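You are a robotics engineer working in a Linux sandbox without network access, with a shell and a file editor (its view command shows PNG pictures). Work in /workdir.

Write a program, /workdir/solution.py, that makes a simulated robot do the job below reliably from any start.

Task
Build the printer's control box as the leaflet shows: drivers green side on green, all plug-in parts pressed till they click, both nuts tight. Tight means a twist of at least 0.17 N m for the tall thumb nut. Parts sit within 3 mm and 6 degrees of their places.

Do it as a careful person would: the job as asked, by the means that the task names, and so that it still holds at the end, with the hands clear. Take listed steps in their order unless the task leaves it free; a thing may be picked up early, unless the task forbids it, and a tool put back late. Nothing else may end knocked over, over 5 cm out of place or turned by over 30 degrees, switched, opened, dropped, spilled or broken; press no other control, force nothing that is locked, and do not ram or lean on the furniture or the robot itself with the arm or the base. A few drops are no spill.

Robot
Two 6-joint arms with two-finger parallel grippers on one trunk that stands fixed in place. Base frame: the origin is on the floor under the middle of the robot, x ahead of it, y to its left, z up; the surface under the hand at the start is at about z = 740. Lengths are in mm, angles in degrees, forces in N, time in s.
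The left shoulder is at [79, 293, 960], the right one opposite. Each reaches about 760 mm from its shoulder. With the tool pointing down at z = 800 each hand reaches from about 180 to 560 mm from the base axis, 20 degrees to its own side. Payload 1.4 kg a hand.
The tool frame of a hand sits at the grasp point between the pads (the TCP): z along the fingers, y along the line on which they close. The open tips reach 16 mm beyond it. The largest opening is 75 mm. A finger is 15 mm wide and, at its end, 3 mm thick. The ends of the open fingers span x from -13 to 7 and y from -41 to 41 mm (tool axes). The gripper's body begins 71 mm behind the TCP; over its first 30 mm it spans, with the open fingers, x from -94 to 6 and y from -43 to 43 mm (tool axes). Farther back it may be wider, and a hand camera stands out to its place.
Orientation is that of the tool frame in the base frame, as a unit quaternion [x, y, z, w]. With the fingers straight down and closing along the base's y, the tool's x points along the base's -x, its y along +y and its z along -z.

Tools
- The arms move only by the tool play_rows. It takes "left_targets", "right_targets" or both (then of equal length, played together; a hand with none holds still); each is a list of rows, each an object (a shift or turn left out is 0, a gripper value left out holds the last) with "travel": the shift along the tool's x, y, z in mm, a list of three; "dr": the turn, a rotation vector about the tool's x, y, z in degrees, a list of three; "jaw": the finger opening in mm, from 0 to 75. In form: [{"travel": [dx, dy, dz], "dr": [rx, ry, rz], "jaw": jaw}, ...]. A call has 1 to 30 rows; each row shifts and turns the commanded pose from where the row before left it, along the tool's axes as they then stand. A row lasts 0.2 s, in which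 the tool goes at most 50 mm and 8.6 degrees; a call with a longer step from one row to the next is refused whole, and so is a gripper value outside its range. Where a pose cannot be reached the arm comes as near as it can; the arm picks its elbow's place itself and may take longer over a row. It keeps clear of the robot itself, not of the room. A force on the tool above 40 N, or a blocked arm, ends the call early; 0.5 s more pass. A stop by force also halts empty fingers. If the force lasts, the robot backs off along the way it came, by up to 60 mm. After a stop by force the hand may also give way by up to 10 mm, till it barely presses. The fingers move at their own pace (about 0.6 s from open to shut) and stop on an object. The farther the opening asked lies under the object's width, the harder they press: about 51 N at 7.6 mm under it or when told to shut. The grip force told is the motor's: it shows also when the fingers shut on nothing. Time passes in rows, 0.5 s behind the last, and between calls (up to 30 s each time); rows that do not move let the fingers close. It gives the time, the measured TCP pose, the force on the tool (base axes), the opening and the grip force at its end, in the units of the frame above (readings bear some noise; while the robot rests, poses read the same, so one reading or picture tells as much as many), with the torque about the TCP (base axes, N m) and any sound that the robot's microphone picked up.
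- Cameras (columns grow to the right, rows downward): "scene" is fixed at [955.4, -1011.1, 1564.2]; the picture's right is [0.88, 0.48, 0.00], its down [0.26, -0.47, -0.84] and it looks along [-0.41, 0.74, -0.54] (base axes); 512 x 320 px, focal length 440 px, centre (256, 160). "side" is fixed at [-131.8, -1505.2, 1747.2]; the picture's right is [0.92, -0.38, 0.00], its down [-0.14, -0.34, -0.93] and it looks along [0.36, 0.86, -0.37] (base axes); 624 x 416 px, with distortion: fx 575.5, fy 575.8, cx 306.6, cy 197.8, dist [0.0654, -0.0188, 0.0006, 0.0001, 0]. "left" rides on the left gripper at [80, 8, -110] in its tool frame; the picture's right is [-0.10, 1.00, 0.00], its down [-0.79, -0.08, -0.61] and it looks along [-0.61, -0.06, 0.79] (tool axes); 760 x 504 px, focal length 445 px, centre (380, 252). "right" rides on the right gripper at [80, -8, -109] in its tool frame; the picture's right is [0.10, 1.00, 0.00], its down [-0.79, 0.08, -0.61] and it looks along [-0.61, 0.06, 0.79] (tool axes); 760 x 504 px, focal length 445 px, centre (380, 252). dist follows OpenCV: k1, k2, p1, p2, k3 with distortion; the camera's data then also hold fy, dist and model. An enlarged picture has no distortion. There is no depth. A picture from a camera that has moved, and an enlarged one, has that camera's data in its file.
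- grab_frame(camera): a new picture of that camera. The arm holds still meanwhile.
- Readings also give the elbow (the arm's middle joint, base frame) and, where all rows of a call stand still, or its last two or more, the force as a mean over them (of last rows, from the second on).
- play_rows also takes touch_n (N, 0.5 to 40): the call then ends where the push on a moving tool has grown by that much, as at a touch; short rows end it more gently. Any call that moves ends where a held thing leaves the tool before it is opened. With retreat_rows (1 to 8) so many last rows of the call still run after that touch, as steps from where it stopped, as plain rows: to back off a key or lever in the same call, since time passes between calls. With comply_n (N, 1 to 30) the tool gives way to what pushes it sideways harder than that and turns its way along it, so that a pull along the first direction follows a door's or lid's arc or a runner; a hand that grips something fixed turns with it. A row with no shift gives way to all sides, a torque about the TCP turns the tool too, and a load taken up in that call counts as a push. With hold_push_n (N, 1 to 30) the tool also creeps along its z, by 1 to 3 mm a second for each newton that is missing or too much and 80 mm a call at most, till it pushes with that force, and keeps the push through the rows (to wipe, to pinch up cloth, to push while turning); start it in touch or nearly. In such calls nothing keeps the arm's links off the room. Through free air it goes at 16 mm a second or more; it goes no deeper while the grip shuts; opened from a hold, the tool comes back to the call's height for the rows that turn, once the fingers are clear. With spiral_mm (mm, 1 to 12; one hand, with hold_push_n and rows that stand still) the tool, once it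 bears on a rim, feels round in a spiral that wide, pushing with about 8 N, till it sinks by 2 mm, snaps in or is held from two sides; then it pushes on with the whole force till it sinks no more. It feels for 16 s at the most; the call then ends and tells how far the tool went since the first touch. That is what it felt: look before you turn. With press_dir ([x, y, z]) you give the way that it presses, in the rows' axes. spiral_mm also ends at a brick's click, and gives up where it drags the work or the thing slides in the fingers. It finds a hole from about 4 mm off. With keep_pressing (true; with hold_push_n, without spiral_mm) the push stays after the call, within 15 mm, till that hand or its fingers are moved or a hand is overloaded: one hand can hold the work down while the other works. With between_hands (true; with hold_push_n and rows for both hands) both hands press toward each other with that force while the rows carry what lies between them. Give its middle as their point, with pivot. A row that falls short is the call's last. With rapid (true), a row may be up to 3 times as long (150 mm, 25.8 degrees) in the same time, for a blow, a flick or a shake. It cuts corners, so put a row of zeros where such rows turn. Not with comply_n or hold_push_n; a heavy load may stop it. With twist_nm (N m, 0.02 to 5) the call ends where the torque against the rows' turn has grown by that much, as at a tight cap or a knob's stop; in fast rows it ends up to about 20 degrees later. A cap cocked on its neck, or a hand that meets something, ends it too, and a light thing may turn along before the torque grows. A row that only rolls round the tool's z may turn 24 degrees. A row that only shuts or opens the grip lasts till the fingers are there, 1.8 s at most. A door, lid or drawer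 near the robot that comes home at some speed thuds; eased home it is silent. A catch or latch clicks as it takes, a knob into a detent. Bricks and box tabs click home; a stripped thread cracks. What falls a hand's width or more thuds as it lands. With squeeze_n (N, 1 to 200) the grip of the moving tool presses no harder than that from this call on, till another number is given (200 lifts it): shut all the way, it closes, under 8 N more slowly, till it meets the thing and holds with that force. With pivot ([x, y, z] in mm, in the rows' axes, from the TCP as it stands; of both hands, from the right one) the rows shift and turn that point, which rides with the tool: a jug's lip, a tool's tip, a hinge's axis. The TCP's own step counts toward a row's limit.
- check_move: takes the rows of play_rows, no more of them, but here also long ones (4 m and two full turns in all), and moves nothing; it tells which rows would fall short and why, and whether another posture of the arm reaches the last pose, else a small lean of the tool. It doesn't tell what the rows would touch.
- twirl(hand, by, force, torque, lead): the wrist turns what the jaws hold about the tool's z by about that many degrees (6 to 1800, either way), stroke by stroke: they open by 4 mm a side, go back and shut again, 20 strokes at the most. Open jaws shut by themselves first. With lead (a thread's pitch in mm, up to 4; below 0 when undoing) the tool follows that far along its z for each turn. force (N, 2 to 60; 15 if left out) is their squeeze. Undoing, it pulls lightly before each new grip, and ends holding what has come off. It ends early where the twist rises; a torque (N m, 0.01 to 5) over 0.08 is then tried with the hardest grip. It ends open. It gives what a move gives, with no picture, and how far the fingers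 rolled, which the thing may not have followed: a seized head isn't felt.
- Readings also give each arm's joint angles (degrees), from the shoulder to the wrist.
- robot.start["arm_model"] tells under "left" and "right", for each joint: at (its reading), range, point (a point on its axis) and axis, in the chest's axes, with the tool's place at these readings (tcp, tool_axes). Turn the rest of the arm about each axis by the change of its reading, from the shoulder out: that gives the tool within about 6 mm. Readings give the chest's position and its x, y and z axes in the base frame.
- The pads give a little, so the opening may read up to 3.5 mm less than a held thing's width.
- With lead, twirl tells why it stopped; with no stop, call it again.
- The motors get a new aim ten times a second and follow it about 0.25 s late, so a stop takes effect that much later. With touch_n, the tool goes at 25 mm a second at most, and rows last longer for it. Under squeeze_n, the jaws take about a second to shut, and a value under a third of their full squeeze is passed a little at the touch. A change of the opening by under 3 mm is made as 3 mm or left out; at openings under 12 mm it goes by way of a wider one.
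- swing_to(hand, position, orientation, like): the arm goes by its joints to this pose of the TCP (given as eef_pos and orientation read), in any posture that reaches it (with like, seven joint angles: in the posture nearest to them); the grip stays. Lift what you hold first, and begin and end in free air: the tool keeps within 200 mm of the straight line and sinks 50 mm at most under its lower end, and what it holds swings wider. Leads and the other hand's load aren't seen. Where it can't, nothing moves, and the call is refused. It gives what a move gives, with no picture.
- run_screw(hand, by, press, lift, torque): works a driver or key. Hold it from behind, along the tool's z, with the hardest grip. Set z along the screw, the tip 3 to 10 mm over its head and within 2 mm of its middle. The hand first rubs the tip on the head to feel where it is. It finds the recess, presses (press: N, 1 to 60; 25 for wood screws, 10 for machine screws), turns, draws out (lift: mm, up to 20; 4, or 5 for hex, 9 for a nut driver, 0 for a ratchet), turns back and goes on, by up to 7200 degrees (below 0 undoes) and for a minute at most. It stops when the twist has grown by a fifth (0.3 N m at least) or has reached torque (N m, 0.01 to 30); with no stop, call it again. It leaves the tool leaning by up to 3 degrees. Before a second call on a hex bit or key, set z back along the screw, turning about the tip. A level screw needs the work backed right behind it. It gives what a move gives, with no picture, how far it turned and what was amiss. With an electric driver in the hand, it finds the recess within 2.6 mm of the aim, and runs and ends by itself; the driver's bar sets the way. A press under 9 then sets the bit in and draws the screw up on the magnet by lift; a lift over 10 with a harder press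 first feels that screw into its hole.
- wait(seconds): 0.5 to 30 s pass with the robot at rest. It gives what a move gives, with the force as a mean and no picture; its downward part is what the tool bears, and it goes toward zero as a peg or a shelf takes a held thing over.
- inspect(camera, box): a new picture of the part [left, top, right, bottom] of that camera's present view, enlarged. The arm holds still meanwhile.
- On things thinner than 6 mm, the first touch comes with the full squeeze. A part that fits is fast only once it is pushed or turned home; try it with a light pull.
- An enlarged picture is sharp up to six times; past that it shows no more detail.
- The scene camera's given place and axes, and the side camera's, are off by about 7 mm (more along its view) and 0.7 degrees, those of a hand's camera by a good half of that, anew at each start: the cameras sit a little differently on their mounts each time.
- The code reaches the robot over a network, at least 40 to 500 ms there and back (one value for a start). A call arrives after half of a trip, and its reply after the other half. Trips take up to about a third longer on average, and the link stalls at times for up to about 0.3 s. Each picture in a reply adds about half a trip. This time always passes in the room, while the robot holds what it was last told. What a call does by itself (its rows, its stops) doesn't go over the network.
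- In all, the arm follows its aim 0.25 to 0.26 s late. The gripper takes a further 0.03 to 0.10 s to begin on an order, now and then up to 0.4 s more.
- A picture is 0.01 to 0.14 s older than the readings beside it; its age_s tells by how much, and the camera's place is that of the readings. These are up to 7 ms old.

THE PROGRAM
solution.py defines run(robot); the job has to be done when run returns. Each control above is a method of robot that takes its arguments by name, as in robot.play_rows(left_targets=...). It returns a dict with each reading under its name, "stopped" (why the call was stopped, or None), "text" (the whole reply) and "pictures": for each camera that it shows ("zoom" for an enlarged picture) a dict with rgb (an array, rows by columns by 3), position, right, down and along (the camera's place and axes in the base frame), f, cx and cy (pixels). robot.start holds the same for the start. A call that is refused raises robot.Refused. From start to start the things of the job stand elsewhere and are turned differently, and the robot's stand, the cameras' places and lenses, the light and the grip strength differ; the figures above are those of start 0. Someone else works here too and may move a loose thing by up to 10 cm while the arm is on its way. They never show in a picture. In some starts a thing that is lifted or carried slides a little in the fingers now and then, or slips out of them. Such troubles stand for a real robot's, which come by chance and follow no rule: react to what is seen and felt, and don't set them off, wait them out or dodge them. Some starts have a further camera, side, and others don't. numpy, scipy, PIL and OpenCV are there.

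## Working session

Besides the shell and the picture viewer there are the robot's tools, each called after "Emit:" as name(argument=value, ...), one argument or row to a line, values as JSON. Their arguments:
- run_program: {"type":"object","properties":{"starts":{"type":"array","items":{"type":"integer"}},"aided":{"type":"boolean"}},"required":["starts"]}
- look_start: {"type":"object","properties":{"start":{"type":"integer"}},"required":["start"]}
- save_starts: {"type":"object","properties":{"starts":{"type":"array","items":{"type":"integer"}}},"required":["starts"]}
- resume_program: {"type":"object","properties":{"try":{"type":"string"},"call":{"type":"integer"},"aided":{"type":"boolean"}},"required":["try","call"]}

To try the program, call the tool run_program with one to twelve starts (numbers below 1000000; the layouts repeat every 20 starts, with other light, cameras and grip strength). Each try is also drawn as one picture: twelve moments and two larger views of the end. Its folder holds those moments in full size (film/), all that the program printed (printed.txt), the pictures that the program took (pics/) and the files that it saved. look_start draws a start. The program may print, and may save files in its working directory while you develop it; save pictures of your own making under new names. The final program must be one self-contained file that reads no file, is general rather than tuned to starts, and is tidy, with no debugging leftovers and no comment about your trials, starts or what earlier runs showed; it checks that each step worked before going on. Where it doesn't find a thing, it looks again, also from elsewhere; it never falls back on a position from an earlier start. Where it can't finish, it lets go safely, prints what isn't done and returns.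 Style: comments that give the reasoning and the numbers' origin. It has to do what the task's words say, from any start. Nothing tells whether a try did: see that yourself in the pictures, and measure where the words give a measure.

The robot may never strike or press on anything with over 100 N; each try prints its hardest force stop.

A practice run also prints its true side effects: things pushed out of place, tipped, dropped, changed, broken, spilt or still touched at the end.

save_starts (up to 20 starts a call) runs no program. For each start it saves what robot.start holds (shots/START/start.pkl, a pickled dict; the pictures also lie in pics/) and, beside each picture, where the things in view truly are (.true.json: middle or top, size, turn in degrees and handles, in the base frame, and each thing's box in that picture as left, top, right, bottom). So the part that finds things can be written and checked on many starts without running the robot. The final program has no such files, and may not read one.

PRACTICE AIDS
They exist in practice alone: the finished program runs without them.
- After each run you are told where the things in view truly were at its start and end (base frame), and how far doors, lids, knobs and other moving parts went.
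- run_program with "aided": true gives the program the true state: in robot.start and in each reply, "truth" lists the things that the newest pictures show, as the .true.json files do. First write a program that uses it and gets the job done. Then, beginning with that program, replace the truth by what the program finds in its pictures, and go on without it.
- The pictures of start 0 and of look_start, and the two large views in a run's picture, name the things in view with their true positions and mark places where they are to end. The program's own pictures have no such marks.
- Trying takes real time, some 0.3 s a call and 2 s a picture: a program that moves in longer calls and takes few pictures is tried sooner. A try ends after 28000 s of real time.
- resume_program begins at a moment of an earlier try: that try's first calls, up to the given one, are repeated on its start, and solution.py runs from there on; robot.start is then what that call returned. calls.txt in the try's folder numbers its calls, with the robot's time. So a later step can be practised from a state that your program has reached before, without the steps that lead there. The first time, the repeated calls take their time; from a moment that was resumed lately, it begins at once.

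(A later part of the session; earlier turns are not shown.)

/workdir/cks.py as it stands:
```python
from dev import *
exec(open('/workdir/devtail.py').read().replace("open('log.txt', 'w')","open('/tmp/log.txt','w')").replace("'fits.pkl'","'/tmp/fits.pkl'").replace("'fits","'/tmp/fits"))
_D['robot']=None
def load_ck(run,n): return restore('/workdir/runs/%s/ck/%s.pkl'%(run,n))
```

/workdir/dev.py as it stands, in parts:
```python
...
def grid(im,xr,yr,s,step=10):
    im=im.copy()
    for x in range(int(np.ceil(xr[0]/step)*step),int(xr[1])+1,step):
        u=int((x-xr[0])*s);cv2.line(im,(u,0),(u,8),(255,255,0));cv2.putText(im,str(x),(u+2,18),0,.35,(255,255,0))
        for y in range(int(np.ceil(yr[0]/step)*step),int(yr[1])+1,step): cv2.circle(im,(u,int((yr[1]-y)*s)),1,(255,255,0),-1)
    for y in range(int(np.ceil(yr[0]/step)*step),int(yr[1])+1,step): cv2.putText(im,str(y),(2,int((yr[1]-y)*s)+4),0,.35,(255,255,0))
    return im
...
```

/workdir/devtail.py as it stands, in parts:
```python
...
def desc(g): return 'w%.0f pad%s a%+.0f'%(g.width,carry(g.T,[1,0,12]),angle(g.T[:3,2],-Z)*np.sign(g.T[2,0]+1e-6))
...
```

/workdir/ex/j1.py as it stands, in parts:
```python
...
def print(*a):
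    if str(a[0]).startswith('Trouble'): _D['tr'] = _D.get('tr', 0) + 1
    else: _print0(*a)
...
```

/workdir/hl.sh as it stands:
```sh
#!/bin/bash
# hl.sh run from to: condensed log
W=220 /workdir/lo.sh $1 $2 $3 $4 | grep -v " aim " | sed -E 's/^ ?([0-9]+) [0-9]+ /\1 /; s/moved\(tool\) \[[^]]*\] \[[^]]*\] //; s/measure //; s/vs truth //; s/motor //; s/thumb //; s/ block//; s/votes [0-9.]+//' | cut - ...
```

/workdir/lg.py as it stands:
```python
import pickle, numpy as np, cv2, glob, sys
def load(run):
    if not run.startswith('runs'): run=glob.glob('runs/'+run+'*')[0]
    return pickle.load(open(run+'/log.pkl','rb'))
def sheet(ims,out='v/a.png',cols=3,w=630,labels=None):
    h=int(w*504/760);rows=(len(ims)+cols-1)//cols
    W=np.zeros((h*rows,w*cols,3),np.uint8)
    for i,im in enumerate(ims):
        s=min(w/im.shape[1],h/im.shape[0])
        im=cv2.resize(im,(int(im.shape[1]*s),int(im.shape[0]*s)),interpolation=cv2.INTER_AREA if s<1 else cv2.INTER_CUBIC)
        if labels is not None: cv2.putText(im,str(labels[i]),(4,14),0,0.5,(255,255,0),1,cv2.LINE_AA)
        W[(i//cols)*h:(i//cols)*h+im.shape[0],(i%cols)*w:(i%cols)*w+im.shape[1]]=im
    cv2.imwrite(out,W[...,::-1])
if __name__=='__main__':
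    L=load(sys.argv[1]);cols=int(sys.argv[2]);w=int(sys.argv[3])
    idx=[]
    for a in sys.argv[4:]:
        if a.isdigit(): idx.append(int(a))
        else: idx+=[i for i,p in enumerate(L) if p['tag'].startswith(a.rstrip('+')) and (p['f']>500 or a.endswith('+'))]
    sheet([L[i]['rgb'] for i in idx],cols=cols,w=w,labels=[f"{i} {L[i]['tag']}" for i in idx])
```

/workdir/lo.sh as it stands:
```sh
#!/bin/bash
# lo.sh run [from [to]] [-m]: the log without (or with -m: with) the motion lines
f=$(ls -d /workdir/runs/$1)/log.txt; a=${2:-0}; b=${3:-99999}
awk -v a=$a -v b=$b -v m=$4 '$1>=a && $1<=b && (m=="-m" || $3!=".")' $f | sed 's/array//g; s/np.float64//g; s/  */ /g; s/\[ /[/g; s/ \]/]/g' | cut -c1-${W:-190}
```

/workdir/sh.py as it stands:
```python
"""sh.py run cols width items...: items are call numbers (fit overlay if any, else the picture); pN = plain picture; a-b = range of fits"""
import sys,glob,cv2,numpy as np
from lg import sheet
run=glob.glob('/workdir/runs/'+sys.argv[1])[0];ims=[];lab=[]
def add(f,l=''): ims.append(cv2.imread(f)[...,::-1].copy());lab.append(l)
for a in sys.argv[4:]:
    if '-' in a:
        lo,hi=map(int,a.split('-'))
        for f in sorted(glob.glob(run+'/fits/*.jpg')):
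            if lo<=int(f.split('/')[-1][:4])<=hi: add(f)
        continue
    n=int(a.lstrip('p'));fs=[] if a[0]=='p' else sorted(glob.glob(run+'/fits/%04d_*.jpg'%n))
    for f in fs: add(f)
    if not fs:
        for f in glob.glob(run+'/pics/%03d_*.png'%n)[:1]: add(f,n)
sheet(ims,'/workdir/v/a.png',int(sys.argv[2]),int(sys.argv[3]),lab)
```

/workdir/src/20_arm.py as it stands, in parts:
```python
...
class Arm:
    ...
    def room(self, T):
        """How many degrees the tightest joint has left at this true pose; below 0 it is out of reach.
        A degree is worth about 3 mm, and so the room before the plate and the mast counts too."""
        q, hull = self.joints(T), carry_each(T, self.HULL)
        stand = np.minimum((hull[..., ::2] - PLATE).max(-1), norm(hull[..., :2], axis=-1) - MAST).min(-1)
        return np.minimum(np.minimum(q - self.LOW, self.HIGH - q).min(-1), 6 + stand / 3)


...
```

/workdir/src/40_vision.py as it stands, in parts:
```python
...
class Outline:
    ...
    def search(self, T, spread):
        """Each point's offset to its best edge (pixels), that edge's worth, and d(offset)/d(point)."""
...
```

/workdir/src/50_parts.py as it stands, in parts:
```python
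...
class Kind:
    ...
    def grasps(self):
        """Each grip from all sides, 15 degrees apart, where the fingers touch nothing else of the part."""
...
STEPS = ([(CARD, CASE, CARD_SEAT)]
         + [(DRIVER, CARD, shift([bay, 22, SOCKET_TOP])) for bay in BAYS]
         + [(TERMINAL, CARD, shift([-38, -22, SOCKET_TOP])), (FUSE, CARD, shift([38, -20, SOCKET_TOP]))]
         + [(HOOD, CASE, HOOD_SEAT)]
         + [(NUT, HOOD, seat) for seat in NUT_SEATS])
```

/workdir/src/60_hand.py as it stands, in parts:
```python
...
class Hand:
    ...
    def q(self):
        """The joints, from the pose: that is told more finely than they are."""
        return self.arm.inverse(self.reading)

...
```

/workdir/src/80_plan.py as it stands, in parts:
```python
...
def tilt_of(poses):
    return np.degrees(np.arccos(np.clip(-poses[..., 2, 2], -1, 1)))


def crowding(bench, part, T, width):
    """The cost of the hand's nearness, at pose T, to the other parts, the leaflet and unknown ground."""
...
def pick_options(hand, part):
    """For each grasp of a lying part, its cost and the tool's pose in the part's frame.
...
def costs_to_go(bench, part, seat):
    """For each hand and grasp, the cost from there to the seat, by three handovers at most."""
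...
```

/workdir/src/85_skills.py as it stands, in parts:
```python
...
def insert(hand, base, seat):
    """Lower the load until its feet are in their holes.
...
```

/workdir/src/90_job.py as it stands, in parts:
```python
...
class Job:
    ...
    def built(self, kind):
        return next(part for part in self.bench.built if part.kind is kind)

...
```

View /workdir/v/a.png

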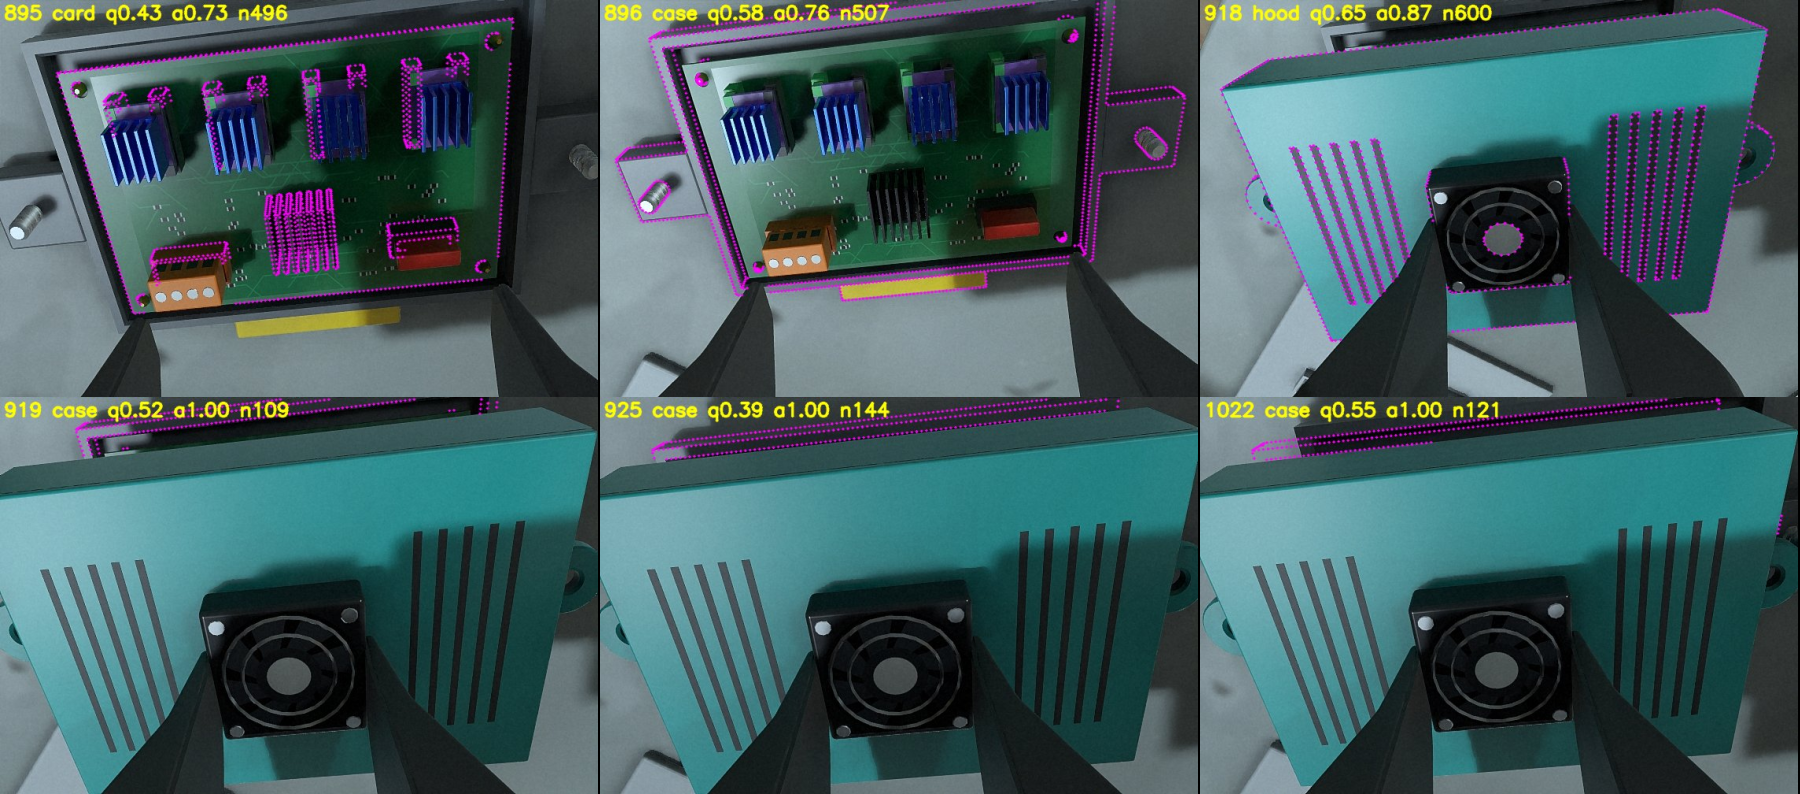

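```bash
cd /workdir && ./hl.sh 024_start13 114 366 | grep -E "peck|pick|case|TROUBLE|hold" | awk '/peck|pick|TROUBLE|hold|identify/{if(l)print l; print; l=""; next}{l=$0}' | cut -c1-100; python sh.py 024_start13 3 600 $(./hl.sh 024_start13 114 200 | grep -E " case " | awk '{print $1}' | sed -n '2p;4p;7p')
```

```text
114 pick card 2.1 right [419.8 -131.9 758.2] w20 pad[0. -12. 9.] a-15
118 r case OK q0.43 a0.98 n601 [-2. 1.5 2.7] yaw 33/33 tilt 1/0 
137 holding w20 pad[0.3 -12.2 8.3] a-15 finish 2.2 onward inf
137 == checkpoint 137 holding card
158 r case BAD q0.21 a0.60 n393 [-4. 9.1 -0.6] yaw 35/38 tilt 1/0 
158 peck 0 card 1.1 7.1 off [0.9 0.4 6.8] [0.2 -0.2 -0.1] 
169 r case BAD q0.17 a0.64 n405 [-3.4 9.4 -1.4] yaw 35/38 tilt 0/0 
169 peck 0 card 2.1 7.7 off [1.9 0.4 7.] [0.2 -0.6 0.1] 
182 r case BAD q0.21 a0.59 n394 [-3.9 9.3 -1.6] yaw 35/38 tilt 1/0 
182 peck 0 card 0.7 7.4 off [0.7 -0.1 6.8] [0.3 -0.3 -0.] 
201 r case BAD q0.20 a0.71 n403 [-2.6 8.5 0.6] yaw 34/38 tilt 1/0 
201 peck 1 card 0.4 7.9 off [-0.3 0.2 7.7] [0.3 0. -0.] 
213 r case BAD q0.22 a0.73 n413 [-3.1 7.9 -0.5] yaw 35/38 tilt 0/0 
213 peck 2 card 1.7 7.7 off [1. 0.8 7.5] [0.2 -0. 0.3] 
232 r case BAD q0.19 a0.65 n410 [-4.9 7.8 0.8] yaw 35/38 tilt 1/0 
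232 peck 2 card 0.9 7.7 off [0.6 0.5 7.4] [0.3 0.1 0.1] 
251 r case BAD q0.19 a0.64 n403 [-4.5 7.7 0.8] yaw 35/38 tilt 1/0 
251 peck 3 card 1.4 7.8 off [-1.4 0.2 7.5] [0.3 0.1 0.] 
262 r case BAD q0.20 a0.70 n407 [-2.8 8.9 0.6] yaw 34/38 tilt 1/0 
262 peck 4 card 1.6 8.2 off [0.8 1.3 7.8] [0.1 -0.3 0.] 
269 r case BAD q0.21 a0.60 n388 [-3. 9.4 -0.6] yaw 35/38 tilt 1/0 
269 peck 5 card 2.0 7.6 off [-0.9 -1.5 7.5] [0. 0.1 -0.2] 
281 r case BAD q0.20 a0.61 n396 [-3.6 8.9 0.6] yaw 35/38 tilt 1/0 
281 peck 5 card 1.9 8.0 off [0.2 -1.8 7.7] [0. -0.3 -0.1] 
297 r case BAD q0.21 a0.64 n408 [-4.9 7.8 0.7] yaw 35/38 tilt 1/0 
297 peck 6 card 3.0 7.2 off [2.1 2. 6.8] [0.1 -0.3 0.1] 
310 r case BAD q0.20 a0.69 n415 [-2.2 8.6 0.6] yaw 34/38 tilt 1/0 
310 peck 6 card 2.2 8.2 off [1.7 1.3 7.5] [0.4 -0.4 -0.1] 
323 r case BAD q0.22 a0.58 n391 [-3.4 9.5 -0.7] yaw 35/38 tilt 1/0 
323 peck 7 card 1.7 7.6 off [-0.8 -1.2 7.2] [0.3 0.2 -0.2] 
334 r case BAD q0.19 a0.64 n397 [-2.7 9.9 -1.6] yaw 33/38 tilt 1/0 
334 peck 8 card 1.5 8.4 off [-0.7 1.2 7.9] [0.1 -0.4 -0.1] 
335 TROUBLE the card does not find its place
342 identify l case OK [422.6 70.4 766.] q0.68 a0.98 n726 low -3 [3.6 2.6 0.] yaw 38/38 tilt 1/0
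342 holding w20 pad[0.2 -12.1 8.2] a-13 finish 3.2 onward inf
342 == checkpoint 342 holding card
359 r case OK q0.49 a0.81 n476 [-2. 2.1 2.4] yaw 38/38 tilt 1/0 
359 peck 0 card 0.4 1.4 off [0.4 0.1 1.] [-0.6 -0. -0.] 
364 r case OK q0.45 a0.72 n556 [0. 0.9 4.2] yaw 38/38 tilt 1/0 
365 pick driver 10.2 right [329.6 -295.5 757.7] w20 pad[-0.5 0. 0.1] a+105
```

View /workdir/v/a.png

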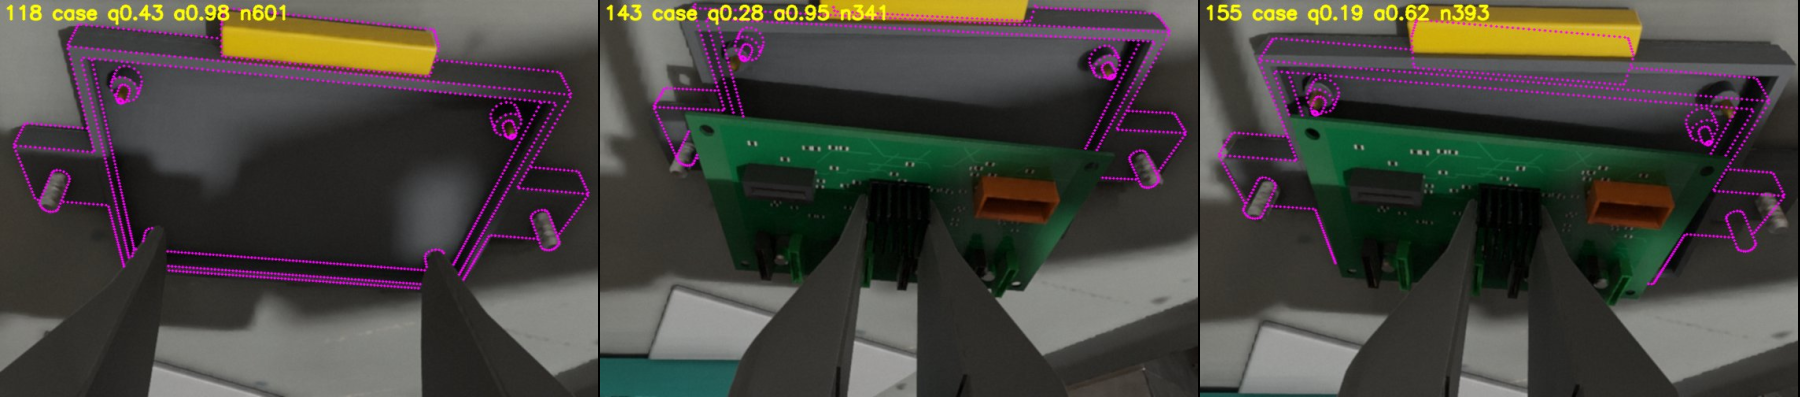

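```bash
cd /workdir && ./hl.sh 024_start2 387 456 | cut -c1-110; python sh.py 024_start2 4 450 388-425
```

```text
387 l driver OK q0.51 a0.86 n535 [-1.1 -3.4 -1.3] yaw 103/103 tilt 1/0 v1.57
387 sits driver 0.1 0.3 [0. -0. -0.1] [0.1 -0.2 0.1]
387 == checkpoint 387 done 4
387 pick driver 18.1 right [472.7 -176.8 754.1] w20 pad[-0.4 -0. 0.4] a-135
391 r driver BAD q0.39 a0.47 n618 [0.6 -7.4 -2.6] yaw 50/50 tilt 96/96 v0.21
393 r driver BAD q0.32 a0.39 n613 [0.4 -6.1 -2.8] yaw 50/50 tilt 96/96 v0.21
394 TROUBLE the driver is not where it was
398 identify r driver OK [479.6 -167.1 751.4] q0.51 a0.80 n731 low 9 [-2.8 -4.8 -1.3] yaw 43/50 tilt 96/96
398 pick driver 35.7 right [472.2 -172.8 756.7] w20 pad[-0.4 -0. 0.4] a-135
402 r driver BAD q0.39 a0.48 n619 [0.8 -5.7 -2.3] yaw 52/50 tilt 96/96 v0.17
405 r driver BAD q0.31 a0.36 n600 [1.2 -6.9 -2.3] yaw 51/50 tilt 96/96 v0.17
407 TROUBLE the driver is not where it was
411 identify r driver OK [481.3 -169.6 751.4] q0.56 a0.86 n732 low 8 [-0.4 -4.8 -2.5] yaw 45/50 tilt 96/96
411 pick driver 54.0 right [474.6 -172.8 755.5] w20 pad[-0.4 0. 0.4] a-135
416 r driver OK q0.39 a0.49 n618 [1.1 -7.3 -2.4] yaw 51/50 tilt 96/96 v0.31
419 r driver BAD q0.31 a0.40 n616 [0.9 -6.4 -2.9] yaw 51/50 tilt 96/96 v0.31
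422 r driver BAD q0.21 a0.14 n596 [0.5 -6.4 -2.7] yaw 51/50 tilt 96/96 v0.31
424 TROUBLE the driver is not where it was
428 identify r driver OK [481.6 -169.3 751.4] q0.48 a0.84 n734 low 8 [-0.4 -7.2 -2.] yaw 45/50 tilt 96/96
428 pick driver 72.2 right [474.6 -174.2 756.] w20 pad[-0.4 0. 0.4] a-135
431 r driver OK q0.41 a0.49 n619 [0.9 -7.3 -2.6] yaw 50/50 tilt 96/96 v0.31
434 r driver BAD q0.29 a0.36 n615 [1. -7.4 -2.5] yaw 52/50 tilt 96/96 v0.31
437 r driver BAD q0.22 a0.13 n609 [0.7 -7.1 -2.7] yaw 51/50 tilt 96/96 v0.31
439 TROUBLE the driver is not where it was
443 identify r driver OK [481.4 -168.5 751.4] q0.48 a0.85 n734 low 8 [-0.6 -6.7 -1.9] yaw 45/50 tilt 96/96
443 pick driver 90.1 right [474.4 -173.7 756.1] w20 pad[-0.4 0. 0.4] a-135
447 r driver OK q0.40 a0.49 n618 [0.6 -6.4 -2.7] yaw 51/50 tilt 96/96 v0.30
450 r driver BAD q0.30 a0.39 n602 [0.8 -6.3 -2.6] yaw 52/50 tilt 96/96 v0.30
453 r driver BAD q0.22 a0.13 n613 [0.6 -6.2 -2.5] yaw 51/50 tilt 96/96 v0.30
455 TROUBLE the driver is not where it was
```

View /workdir/v/a.png

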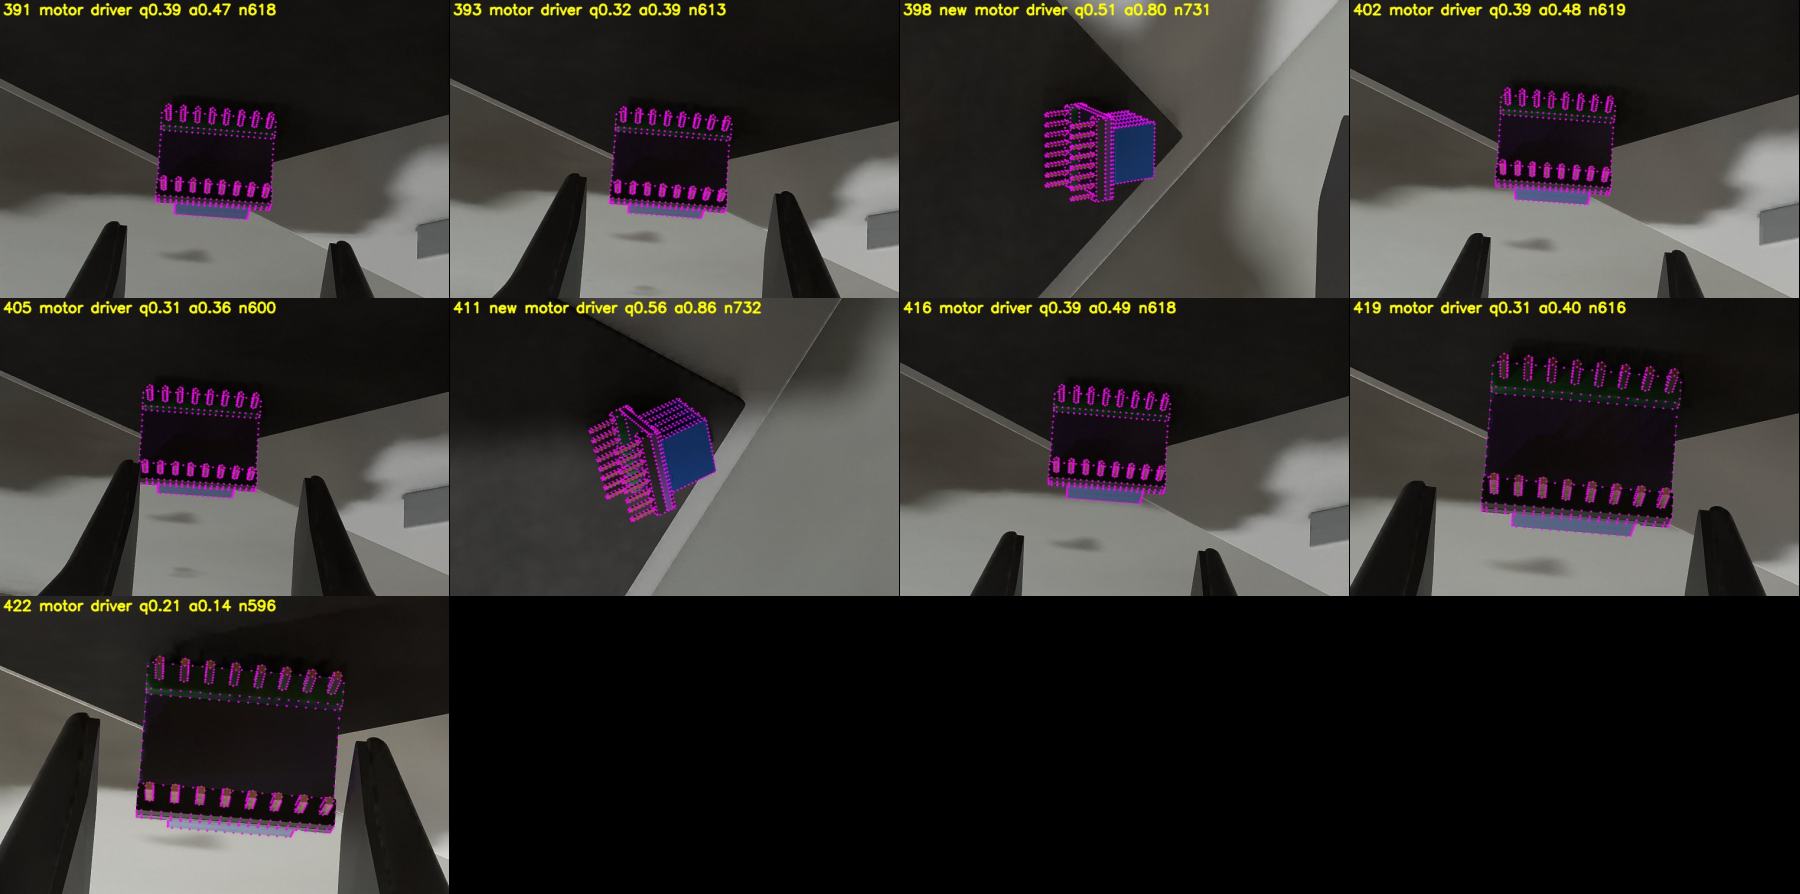

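```bash
cd /workdir && cat > /tmp/q.py <<'E'
import sys; sys.path.insert(0,'/workdir')
from cks import *
j=load_ck(sys.argv[1],sys.argv[2]);b=j.bench;kind,bk,seat=STEPS[j.done];base=j.built(bk)
for part in [p for p in b.parts if p.kind is kind and p not in b.built]:
    print('part',part.middle,part.T[:3,:3].T.round(2).tolist())
    tg=costs_to_go(b,part,base.T@seat)
    for h in b.hands:
        c,P=pick_options(h,part)
        for i in np.argsort(c+np.minimum(tg[h],100))[:int(sys.argv[3])]:
            if np.isfinite(c[i]):
                T=part.T@P[i];print(h.name[0],desc(kind.grasps[i]),'pick %.1f togo %.1f'%(c[i],tg[h][i]),'tilt %.0f room %.0f crowd %.1f'%(tilt_of(T),h.arm.room(T),crowding(b,part,T,kind.grasps[i].width)))
E
python /tmp/q.py 024_start2 387 8; ./hl.sh 024_start2 456 590 | grep pick
```

```text
part [ 472.7 -176.8  754.1] [[0.08, 0.09, 0.99], [0.77, -0.64, -0.0], [0.64, 0.76, -0.12]]
r w20 pad[-0.4  0.   0.4] a-135 pick 5.5 togo 12.7 tilt 38 room 49 crowd 2.4
r w20 pad[-0.4  0.   0.2] a-120 pick 3.6 togo 17.1 tilt 25 room 62 crowd 0.5
r w20 pad[-0.5  0.   0.1] a-105 pick 5.7 togo 21.8 tilt 11 room 48 crowd 3.6
r w20 pad[-0.5  0.   0. ] a-90 pick 11.3 togo inf tilt 10 room 23 crowd 9.3
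r w14 pad[ 0.  0. 12.] a-90 pick 12.3 togo inf tilt 10 room 18 crowd 10.1
459 pick driver 107.8 right [472.6 -173.4 756.5] w20 pad[-0.4 -0. 0.4] a-135
471 pick driver 126.4 right [477.8 -173.3 756.5] w20 pad[-0.4 -0. 0.4] a-135
487 pick driver 143.6 right [473.1 -173.1 756.5] w20 pad[-0.4 -0. 0.4] a-135
503 pick driver 162.4 right [477.8 -173.9 756.7] w20 pad[-0.4 0. 0.4] a-135
516 pick driver 179.8 right [474.5 -173.5 756.] w20 pad[-0.4 -0. 0.4] a-135
530 pick driver 197.4 right [472.4 -172.8 756.7] w20 pad[-0.4 0. 0.4] a-135
544 pick driver 215.4 right [472.6 -172.7 756.6] w20 pad[-0.4 0. 0.4] a-135
559 pick driver 233.8 right [474.3 -174. 755.9] w20 pad[-0.4 -0. 0.4] a-135
574 pick driver 252.1 right [478.8 -171.7 757.9] w20 pad[-0.4 -0. 0.4] a-135
587 pick terminal 3.6 left [348.9 -170.3 750.9] w22 pad[0. -0. 9.5] a+15
```

```bash
cd /workdir && cat > /tmp/st.py <<'E'
import re,glob,numpy as np,collections
import matplotlib; matplotlib.use('Agg'); import matplotlib.pyplot as plt
D=collections.defaultdict(list)
for d in sorted(glob.glob('/workdir/runs/024_*')):
    for l in open(d+'/log.txt'):
        m=re.search(r'measure . (.*?) (OK|BAD) q([\d.]+) a([\d.]+) n(\d+).*vs truth \[(.*?)\] yaw (-?\d+)/(-?\d+) tilt (\d+)/(\d+)',l)
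        if m:
            e=np.array(m.group(6).split(),float);ok=np.linalg.norm(e)<9 and abs(int(m.group(9))-int(m.group(10)))<7
            D[m.group(1)].append((float(m.group(3)),float(m.group(4)),ok))
f,ax=plt.subplots(2,4,figsize=(16,7))
for a,(k,v) in zip(ax.ravel(),D.items()):
    v=np.array(v);v[:,:2]+=np.random.uniform(-.005,.005,(len(v),2));g=v[:,2]>0;a.plot(*v[g,:2].T,'g.',ms=2);a.plot(*v[~g,:2].T,'rx',ms=5);a.set_title(k);a.axis([0,.9,0,1.02]);a.grid()
plt.tight_layout();plt.savefig('/workdir/v/a.png',dpi=90)
E
python /tmp/st.py
```

```text
Traceback (most recent call last):
  File "/tmp/st.py", line 2, in <module>
    import matplotlib; matplotlib.use('Agg'); import matplotlib.pyplot as plt
    ^^^^^^^^^^^^^^^^^
ModuleNotFoundError: No module named 'matplotlib'
```

View /workdir/v/a.png

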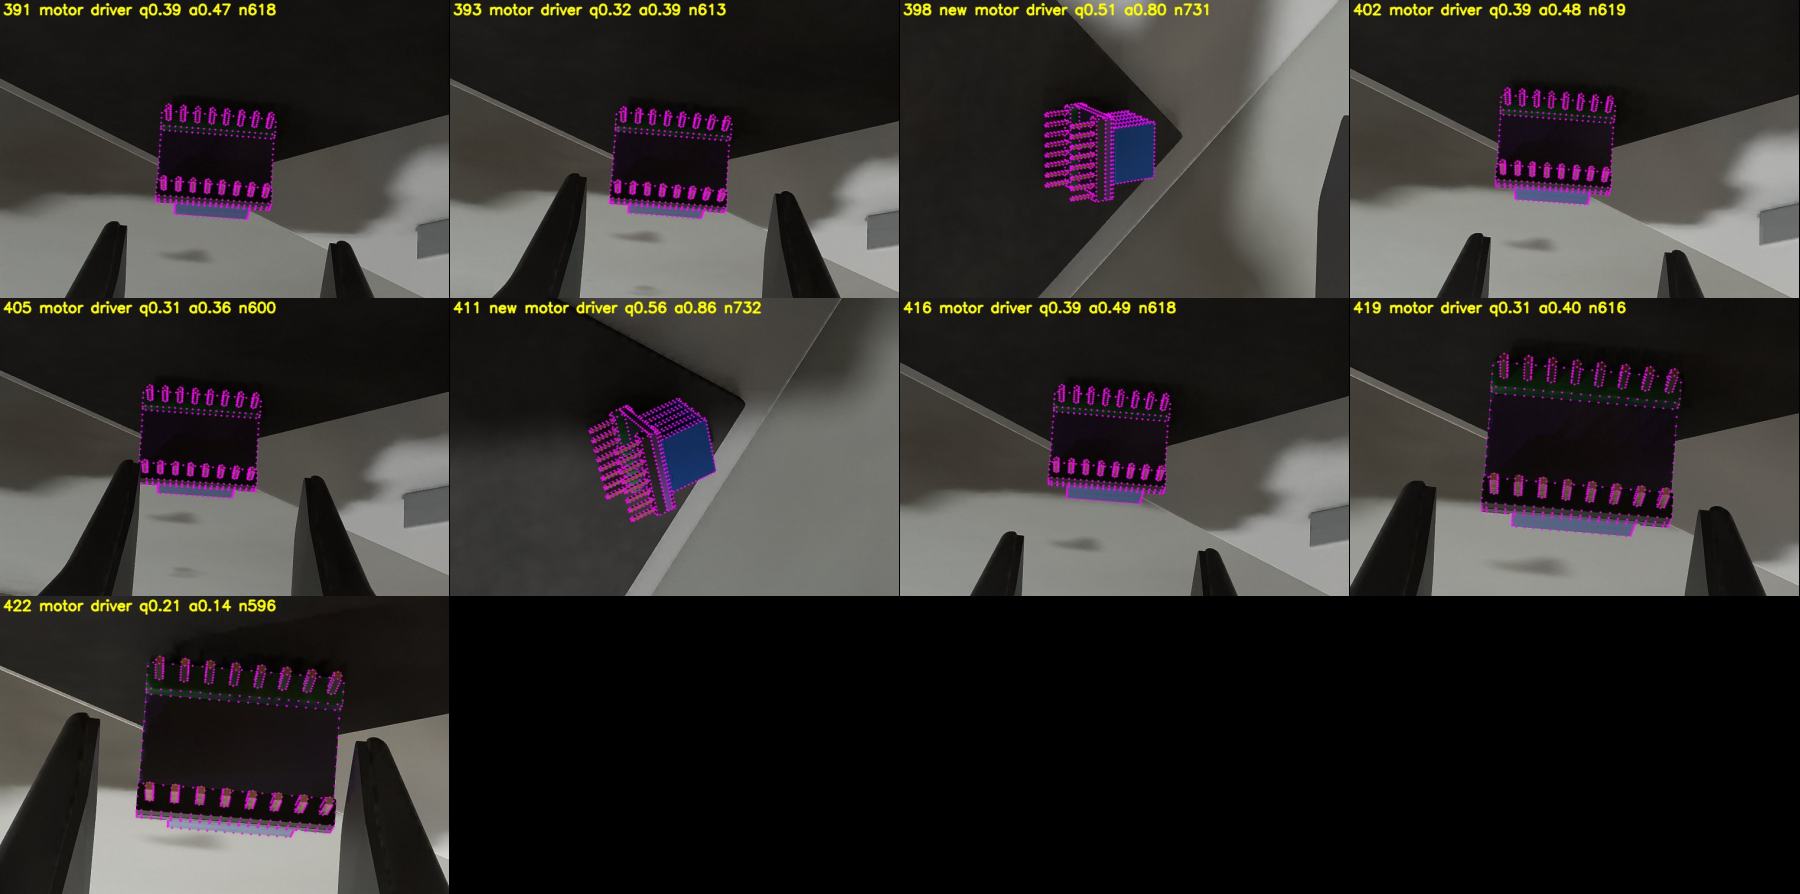

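```bash
cd /workdir && cat > st.py <<'E'
import re,glob,numpy as np,collections,sys
D=collections.defaultdict(list)
for d in sorted(glob.glob('/workdir/runs/%s_*'%sys.argv[1])):
    for l in open(d+'/log.txt'):
        m=re.search(r'measure . (.*?) (OK|BAD) q([\d.]+) a([\d.]+) n(\d+).*vs truth \[(.*?)\] yaw (-?\d+)/(-?\d+) tilt (\d+)/(\d+)',l)
        if m and m.group(1)!='case':
            e=np.array(m.group(6).split(),float);ok=np.linalg.norm(e)<10 and abs(int(m.group(9))-int(m.group(10)))<8
            D[m.group(1),m.group(2),ok].append('%s:%s q%s a%s'%(d.split('start')[1],l.split()[0],m.group(3)[1:],m.group(4)[1:]))
for k in sorted(D):
    print(k,len(D[k]),'' if k[1:]==('OK',True) else ', '.join(D[k][::len(D[k])//14+1]))
E
python st.py 024
```

```text
('card', 'BAD', False) 7 0:725 q.20 a.59, 11:875 q.25 a.73, 11:881 q.25 a.74, 11:887 q.24 a.71, 11:976 q.25 a.66, 14:180 q.04 a.34, 14:182 q.05 a.34
('card', 'BAD', True) 11 0:700 q.23 a.57, 0:718 q.30 a.62, 0:849 q.26 a.87, 0:852 q.25 a.86, 11:715 q.21 a.59, 11:872 q.25 a.77, 7:714 q.29 a.79, 7:861 q.20 a.78, 7:865 q.29 a.75, 7:872 q.23 a.76, 7:892 q.24 a.68
('card', 'OK', False) 1 11:869 q.39 a.77
('card', 'OK', True) 576 
('fuse', 'BAD', False) 11 11:776 q.16 a.78, 11:778 q.16 a.79, 11:889 q.66 a.81, 11:904 q.18 a.89, 11:907 q.16 a.88, 11:919 q.21 a.91, 11:921 q.19 a.90, 11:933 q.14 a.71, 11:936 q.15 a.70, 4:623 q.03 a.08, 4:626 q.04 a.08
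('fuse', 'BAD', True) 13 0:614 q.20 a.68, 0:617 q.20 a.70, 0:742 q.55 a.65, 11:738 q.41 a.68, 11:800 q.21 a.88, 11:803 q.20 a.76, 11:816 q.22 a.87, 11:819 q.19 a.73, 11:946 q.07 a.72, 11:948 q.09 a.73, 12:548 q.53 a.34, 14:841 q.43 a.35, 14:844 q.39 a.24
('fuse', 'OK', False) 20 0:574 q.60 a.98, 11:754 q.38 a.85, 11:760 q.25 a.86, 11:832 q.29 a.91, 11:850 q.63 a.87, 11:855 q.58 a.68, 11:871 q.40 a.81, 11:880 q.48 a.81, 11:901 q.23 a.89, 11:966 q.42 a.91
('fuse', 'OK', True) 229 
('hood', 'BAD', False) 2 14:1214 q.26 a.82, 14:1326 q.24 a.75
('hood', 'BAD', True) 1 4:1263 q.28 a.68
('hood', 'OK', np.False_) 5 14:1093 q.50 a.74, 14:1380 q.43 a.84, 7:1266 q.40 a.88, 7:1269 q.41 a.89, 7:1272 q.43 a.89
('hood', 'OK', True) 766 
('motor driver', 'BAD', np.False_) 4 0:381 q.02 a.04, 0:384 q.01 a.04, 9:155 q.02 a.07, 9:157 q.02 a.07
('motor driver', 'BAD', True) 32 11:403 q.29 a.38, 13:567 q.02 a.02, 2:402 q.39 a.48, 2:422 q.21 a.14, 2:450 q.30 a.39, 2:465 q.31 a.37, 2:494 q.30 a.40, 2:510 q.34 a.38, 2:536 q.31 a.39, 2:553 q.21 a.13, 2:581 q.29 a.32
('motor driver', 'OK', True) 474 
('terminal block', 'BAD', False) 6 14:650 q.12 a.68, 14:652 q.14 a.74, 14:747 q.08 a.64, 14:750 q.10 a.57, 14:800 q.08 a.63, 14:803 q.09 a.56
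('terminal block', 'BAD', True) 1 14:731 q.25 a.77
('terminal block', 'OK', False) 13 14:665 q.27 a.63, 14:668 q.27 a.71, 14:671 q.34 a.84, 14:692 q.31 a.72, 14:695 q.30 a.79, 14:698 q.39 a.84, 14:770 q.28 a.67, 14:772 q.29 a.68, 14:775 q.27 a.70, 2:592 q.43 a.76, 4:536 q.70 a.96, 4:539 q.49 a.92, 4:542 q.53 a.93
('terminal block', 'OK', True) 124 
('thumb nut', 'OK', False) 5 2:1096 q.50 a.94, 2:1100 q.46 a.91, 2:1104 q.47 a.96, 2:1107 q.36 a.94, 2:1110 q.32 a.89
('thumb nut', 'OK', True) 133 
```

```bash
cd /workdir && ./hl.sh 024_start0 571 890 | grep -v " card " | cut -c1-105
```

```text
571 r terminal OK q0.56 a0.85 n196 [0.4 2.7 1.9] yaw -132/48 tilt 1/0 
571 sits terminal 0.5 0.4 [0.1 -0.2 -0.5] [0.4 0. 0.]
571 == checkpoint 571 done 6
571 pick fuse 48.8 right [362.7 -217.2 747.3] w19 pad[0. -1. 0.7] a+105
574 r fuse OK q0.60 a0.98 n123 [0.3 0.2 0.] yaw 133/-52 tilt 124/114 
575 TROUBLE the fuse is turned otherwise than it seemed
575 pick fuse 40.5 right [362.3 -219.8 749.] w5 pad[0.4 -0.4 -0.2] a+146
580 r fuse OK q0.58 a0.95 n135 [-2.3 -2.2 4.2] yaw 129/-52 tilt 114/114 
581 TROUBLE the fuse is turned otherwise than it seemed
581 pick fuse 48.5 right [359.7 -222.2 753.2] w19 pad[0. -1. 0.7] a+105
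585 r fuse OK q0.65 a0.98 n105 [-0.8 0.7 -0.6] yaw 129/-52 tilt 87/114 
586 TROUBLE the fuse is turned otherwise than it seemed
586 pick fuse 50.7 right [361.2 -219.3 748.4] w19 pad[-0.3 -2.1 1.1] a+90
589 r fuse OK q0.65 a0.98 n123 [-2. 0.2 1.] yaw 125/-52 tilt 113/114 
590 TROUBLE the fuse is turned otherwise than it seemed
590 pick fuse 49.0 left [360. -219.8 750.] w19 pad[0. -1. 0.7] a+105
596 l fuse OK q0.68 a0.98 n123 [3.2 2.2 -1.5] yaw 128/-52 tilt 116/114 
598 l fuse OK q0.56 a0.96 n121 [0.7 1.6 -0.3] yaw 128/-52 tilt 115/114 
601 l fuse OK q0.62 a0.95 n110 [1.1 4. 2.1] yaw 128/-52 tilt 115/114 
607 holding w19 pad[0.4 -5.7 -1.3] a+101 finish inf onward 41.5
607 pass 44.7 w5 pad[0.1 0. 9.] a-15 [436.3 17.8 925.4] [3.3 -61. -79.2]
614 r fuse BAD q0.20 a0.68 n77 [2.8 0.8 3.3] yaw 150/-33 tilt 69/67 
617 r fuse BAD q0.20 a0.70 n53 [2.2 2.3 3.2] yaw 149/-33 tilt 69/67 
618 TROUBLE the fuse is not where it was
621 holding w19 pad[0.4 -6.4 -0.8] a+95 finish inf onward 49.5
621 pass 51.5 w5 pad[-0.1 0. 9.] a-15 [378.4 35. 922.6] [-7.5 -33.2 -94.]
629 r fuse OK q0.47 a0.86 n62 [0.6 -0.3 4.6] yaw 151/-30 tilt 76/76 
632 r fuse OK q0.58 a0.90 n78 [2.3 0.7 4.2] yaw 150/-30 tilt 77/76 
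635 r fuse OK q0.59 a0.92 n80 [1.2 1.2 4.8] yaw 150/-30 tilt 77/76 
645 holding w5 pad[0.1 0.1 9.] a-16 finish 2.1 onward 61.6
645 == checkpoint 645 holding fuse
647 r fuse OK q0.48 a0.77 n47 [1.9 2. 2.2] yaw 48/-132 tilt 1/2 
650 r fuse OK q0.40 a0.74 n47 [1.3 2. 1.7] yaw 47/-133 tilt 1/2 
653 r fuse OK q0.43 a0.74 n47 [0.5 2.6 2.3] yaw 47/-133 tilt 0/2 
656 r fuse OK q0.38 a0.75 n47 [1.5 2.9 2.3] yaw 47/-132 tilt 0/2 
659 r fuse OK q0.40 a0.74 n47 [0.8 2.9 1.8] yaw 47/-132 tilt 0/2 
660 peck 0 fuse 1.0 7.3 off [1. 0. 7.2] [0.1 0.2 -0.1] 
663 r fuse OK q0.39 a0.74 n47 [1.3 2.6 2.8] yaw 48/-132 tilt 0/2 
667 r fuse OK q0.41 a0.73 n47 [1.6 3. 2.4] yaw 48/-132 tilt 1/2 
670 r fuse OK q0.44 a0.73 n39 [1.3 2.5 1.3] yaw 48/-132 tilt 1/3 
671 peck 0 fuse 2.3 6.9 off [2.2 0.2 6.9] [-0.1 -0.5 0.1] 
674 r fuse OK q0.37 a0.74 n47 [1.3 2.9 2.6] yaw 48/-132 tilt 0/2 
680 r fuse OK q0.41 a0.73 n47 [2.2 2.2 1.6] yaw 47/-132 tilt 1/3 
686 r fuse OK q0.42 a0.73 n47 [2.4 1. 2.1] yaw 47/-132 tilt 1/3 
692 r fuse OK q0.43 a0.74 n47 [2. 2. 2.4] yaw 47/-132 tilt 1/3 
695 r fuse OK q0.49 a0.73 n32 [1.4 2.3 0.1] yaw 47/-132 tilt 1/3 
696 peck 0 fuse 0.3 5.8 off [-0.3 -0.1 5.7] [0.3 -0.4 -0.2] 
699 r fuse OK q0.40 a0.74 n47 [2.1 2.8 1.1] yaw 48/-132 tilt 1/3 
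705 r fuse OK q0.44 a0.73 n47 [2.3 2.3 0.6] yaw 48/-132 tilt 1/2 
708 r fuse OK q0.51 a0.74 n30 [2.9 1.5 0.8] yaw 47/-132 tilt 0/2 
709 peck 1 fuse 0.1 5.6 off [-0.1 -0.1 5.6] [0.5 0.1 -0.] 
712 r fuse OK q0.41 a0.73 n47 [2.8 2.1 2.6] yaw 47/-132 tilt 0/2 
717 r fuse OK q0.42 a0.69 n46 [2.4 2.5 0.7] yaw 47/-132 tilt 3/4 
720 r fuse OK q0.53 a0.70 n26 [2. 2.1 0.9] yaw 47/-133 tilt 3/5 
721 peck 2 fuse 0.4 5.3 off [0.3 0.3 5.2] [-3.4 -0.4 -0.] 
724 r fuse OK q0.44 a0.72 n47 [3.2 1.1 1.8] yaw 47/-133 tilt 0/2 
728 r fuse OK q0.44 a0.72 n46 [2.9 1.7 2.3] yaw 47/-132 tilt 0/3 
733 r fuse OK q0.40 a0.69 n47 [3. 1.6 1.9] yaw 47/-133 tilt 1/3 
737 r fuse OK q0.38 a0.68 n47 [1.6 2.6 1.4] yaw 47/-133 tilt 3/5 
742 r fuse BAD q0.55 a0.65 n13 [1.6 2.4 1.2] yaw 47/-133 tilt 5/8 
744 TROUBLE the fuse has turned in the right hand
747 holding w5 pad[6.4 -1. -0.3] a+119 finish inf onward 57.1
747 pass 61.0 w5 pad[-0.2 0. 8.9] a-30 [448.4 19.5 987.5] [27.5 96.1 3.7]
753 l fuse OK q0.39 a0.73 n88 [6.5 -0.1 -1.1] yaw -135/179 tilt 94/92 
755 l fuse OK q0.37 a0.69 n77 [6.6 0.4 -0.8] yaw -136/179 tilt 94/92 
758 l fuse OK q0.38 a0.64 n78 [6.4 0.5 -1.] yaw -137/179 tilt 93/92 
765 TROUBLE the left hand missed the fuse
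768 holding w5 pad[6.8 -1.1 0.2] a+117 finish inf onward 104.5
768 pass 113.2 w5 pad[-0.4 0. 8.9] a-45 [347.1 -71.4 1004.4] [13.1 92.9 -34.6]
769 TROUBLE the left hand was stopped: stopped in row 3 (left hand): the force on the tool passed its lim
772 holding w5 pad[6.3 -1. -0.1] a+119 finish inf onward 105.6
779 TROUBLE the fuse could not be turned in the hands
783 identify r fuse BAD [187.3 -393.9 750.4] q0.04 a0.45 n120 low 3 [-207.2 -59.2 -0.2] yaw 38/180 tilt 8
784 identify r fuse OK [393.1 -332.9 750.4] q0.70 a0.98 n134 low -2 [4.5 0.5 -8.2] yaw 179/180 tilt 90/90
784 pick fuse 47.2 right [400.5 -330.5 740.8] w19 pad[-0. -2.2 8.] a-90
788 r fuse OK q0.51 a0.94 n136 [-4.4 -0.7 -2.6] yaw 179/180 tilt 89/90 
791 r fuse OK q0.48 a0.94 n128 [-4.8 1.2 -1.9] yaw 179/180 tilt 89/90 
794 r fuse OK q0.48 a0.93 n135 [-4.6 0.5 -1.4] yaw 179/180 tilt 90/90 
802 holding w19 pad[-0. -4.3 8.6] a-90 finish inf onward 38.7
802 pass 39.2 w5 pad[0.5 0. 0.1] a+150 [428.6 31.8 882.3] [-22.7 69. -68.7]
808 l fuse OK q0.48 a0.76 n128 [0.6 1.5 -0.] yaw -162/-162 tilt 135/135 
811 l fuse OK q0.43 a0.71 n123 [0.9 0.9 -0.2] yaw -163/-162 tilt 134/135 
814 l fuse OK q0.44 a0.64 n122 [1.3 2.6 -0.2] yaw -163/-162 tilt 134/135 
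823 holding w5 pad[2.2 0.5 -1.6] a+150 finish inf onward 11.2
823 pass 13.4 w19 pad[0. 0. 9.] a+0 [441.5 84.5 905.4] [6.3 -89.3 -44.6]
829 r fuse OK q0.53 a0.94 n74 [3.6 1.4 3.3] yaw 171/174 tilt 90/91 
832 r fuse OK q0.68 a0.99 n57 [2.2 3.3 3.4] yaw 172/174 tilt 91/91 
835 r fuse OK q0.61 a0.95 n81 [4.3 2.6 4.2] yaw 173/174 tilt 91/91 
845 holding w19 pad[-0.1 -1.2 9.1] a-0 finish 0.2 onward 35.9
845 == checkpoint 845 holding fuse
848 r fuse OK q0.69 a1.00 n74 [1.6 4.1 -0.8] yaw -134/-134 tilt 5/5 
851 r fuse OK q0.65 a0.99 n74 [1.7 4. 2.1] yaw -133/-133 tilt 5/5 
852 TROUBLE the fuse does not find its place
860 holding w19 pad[-0. -1.8 8.2] a-0 finish 4.1 onward 41.2
860 == checkpoint 860 holding fuse
864 r fuse OK q0.71 a0.99 n72 [1.9 3.5 1.1] yaw -134/-134 tilt 0/1 
867 r fuse OK q0.59 a0.99 n74 [1.6 4.7 1.6] yaw -134/-134 tilt 1/0 
870 r fuse OK q0.58 a0.99 n72 [1.5 3.7 1.1] yaw -134/-134 tilt 1/0 
876 r fuse OK q0.58 a0.98 n72 [1. 3.4 0.1] yaw -134/-134 tilt 1/0 
879 r fuse OK q0.60 a0.98 n72 [1.3 3.4 0.8] yaw -134/-134 tilt 1/0 
882 r fuse OK q0.72 a0.99 n41 [0.7 3.2 0.2] yaw -134/-134 tilt 1/0 
883 peck 0 fuse 0.6 3.3 off [0.5 -0.4 3.3] [1. -0.2 0.] 
883 == checkpoint 883 inserted fuse
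```

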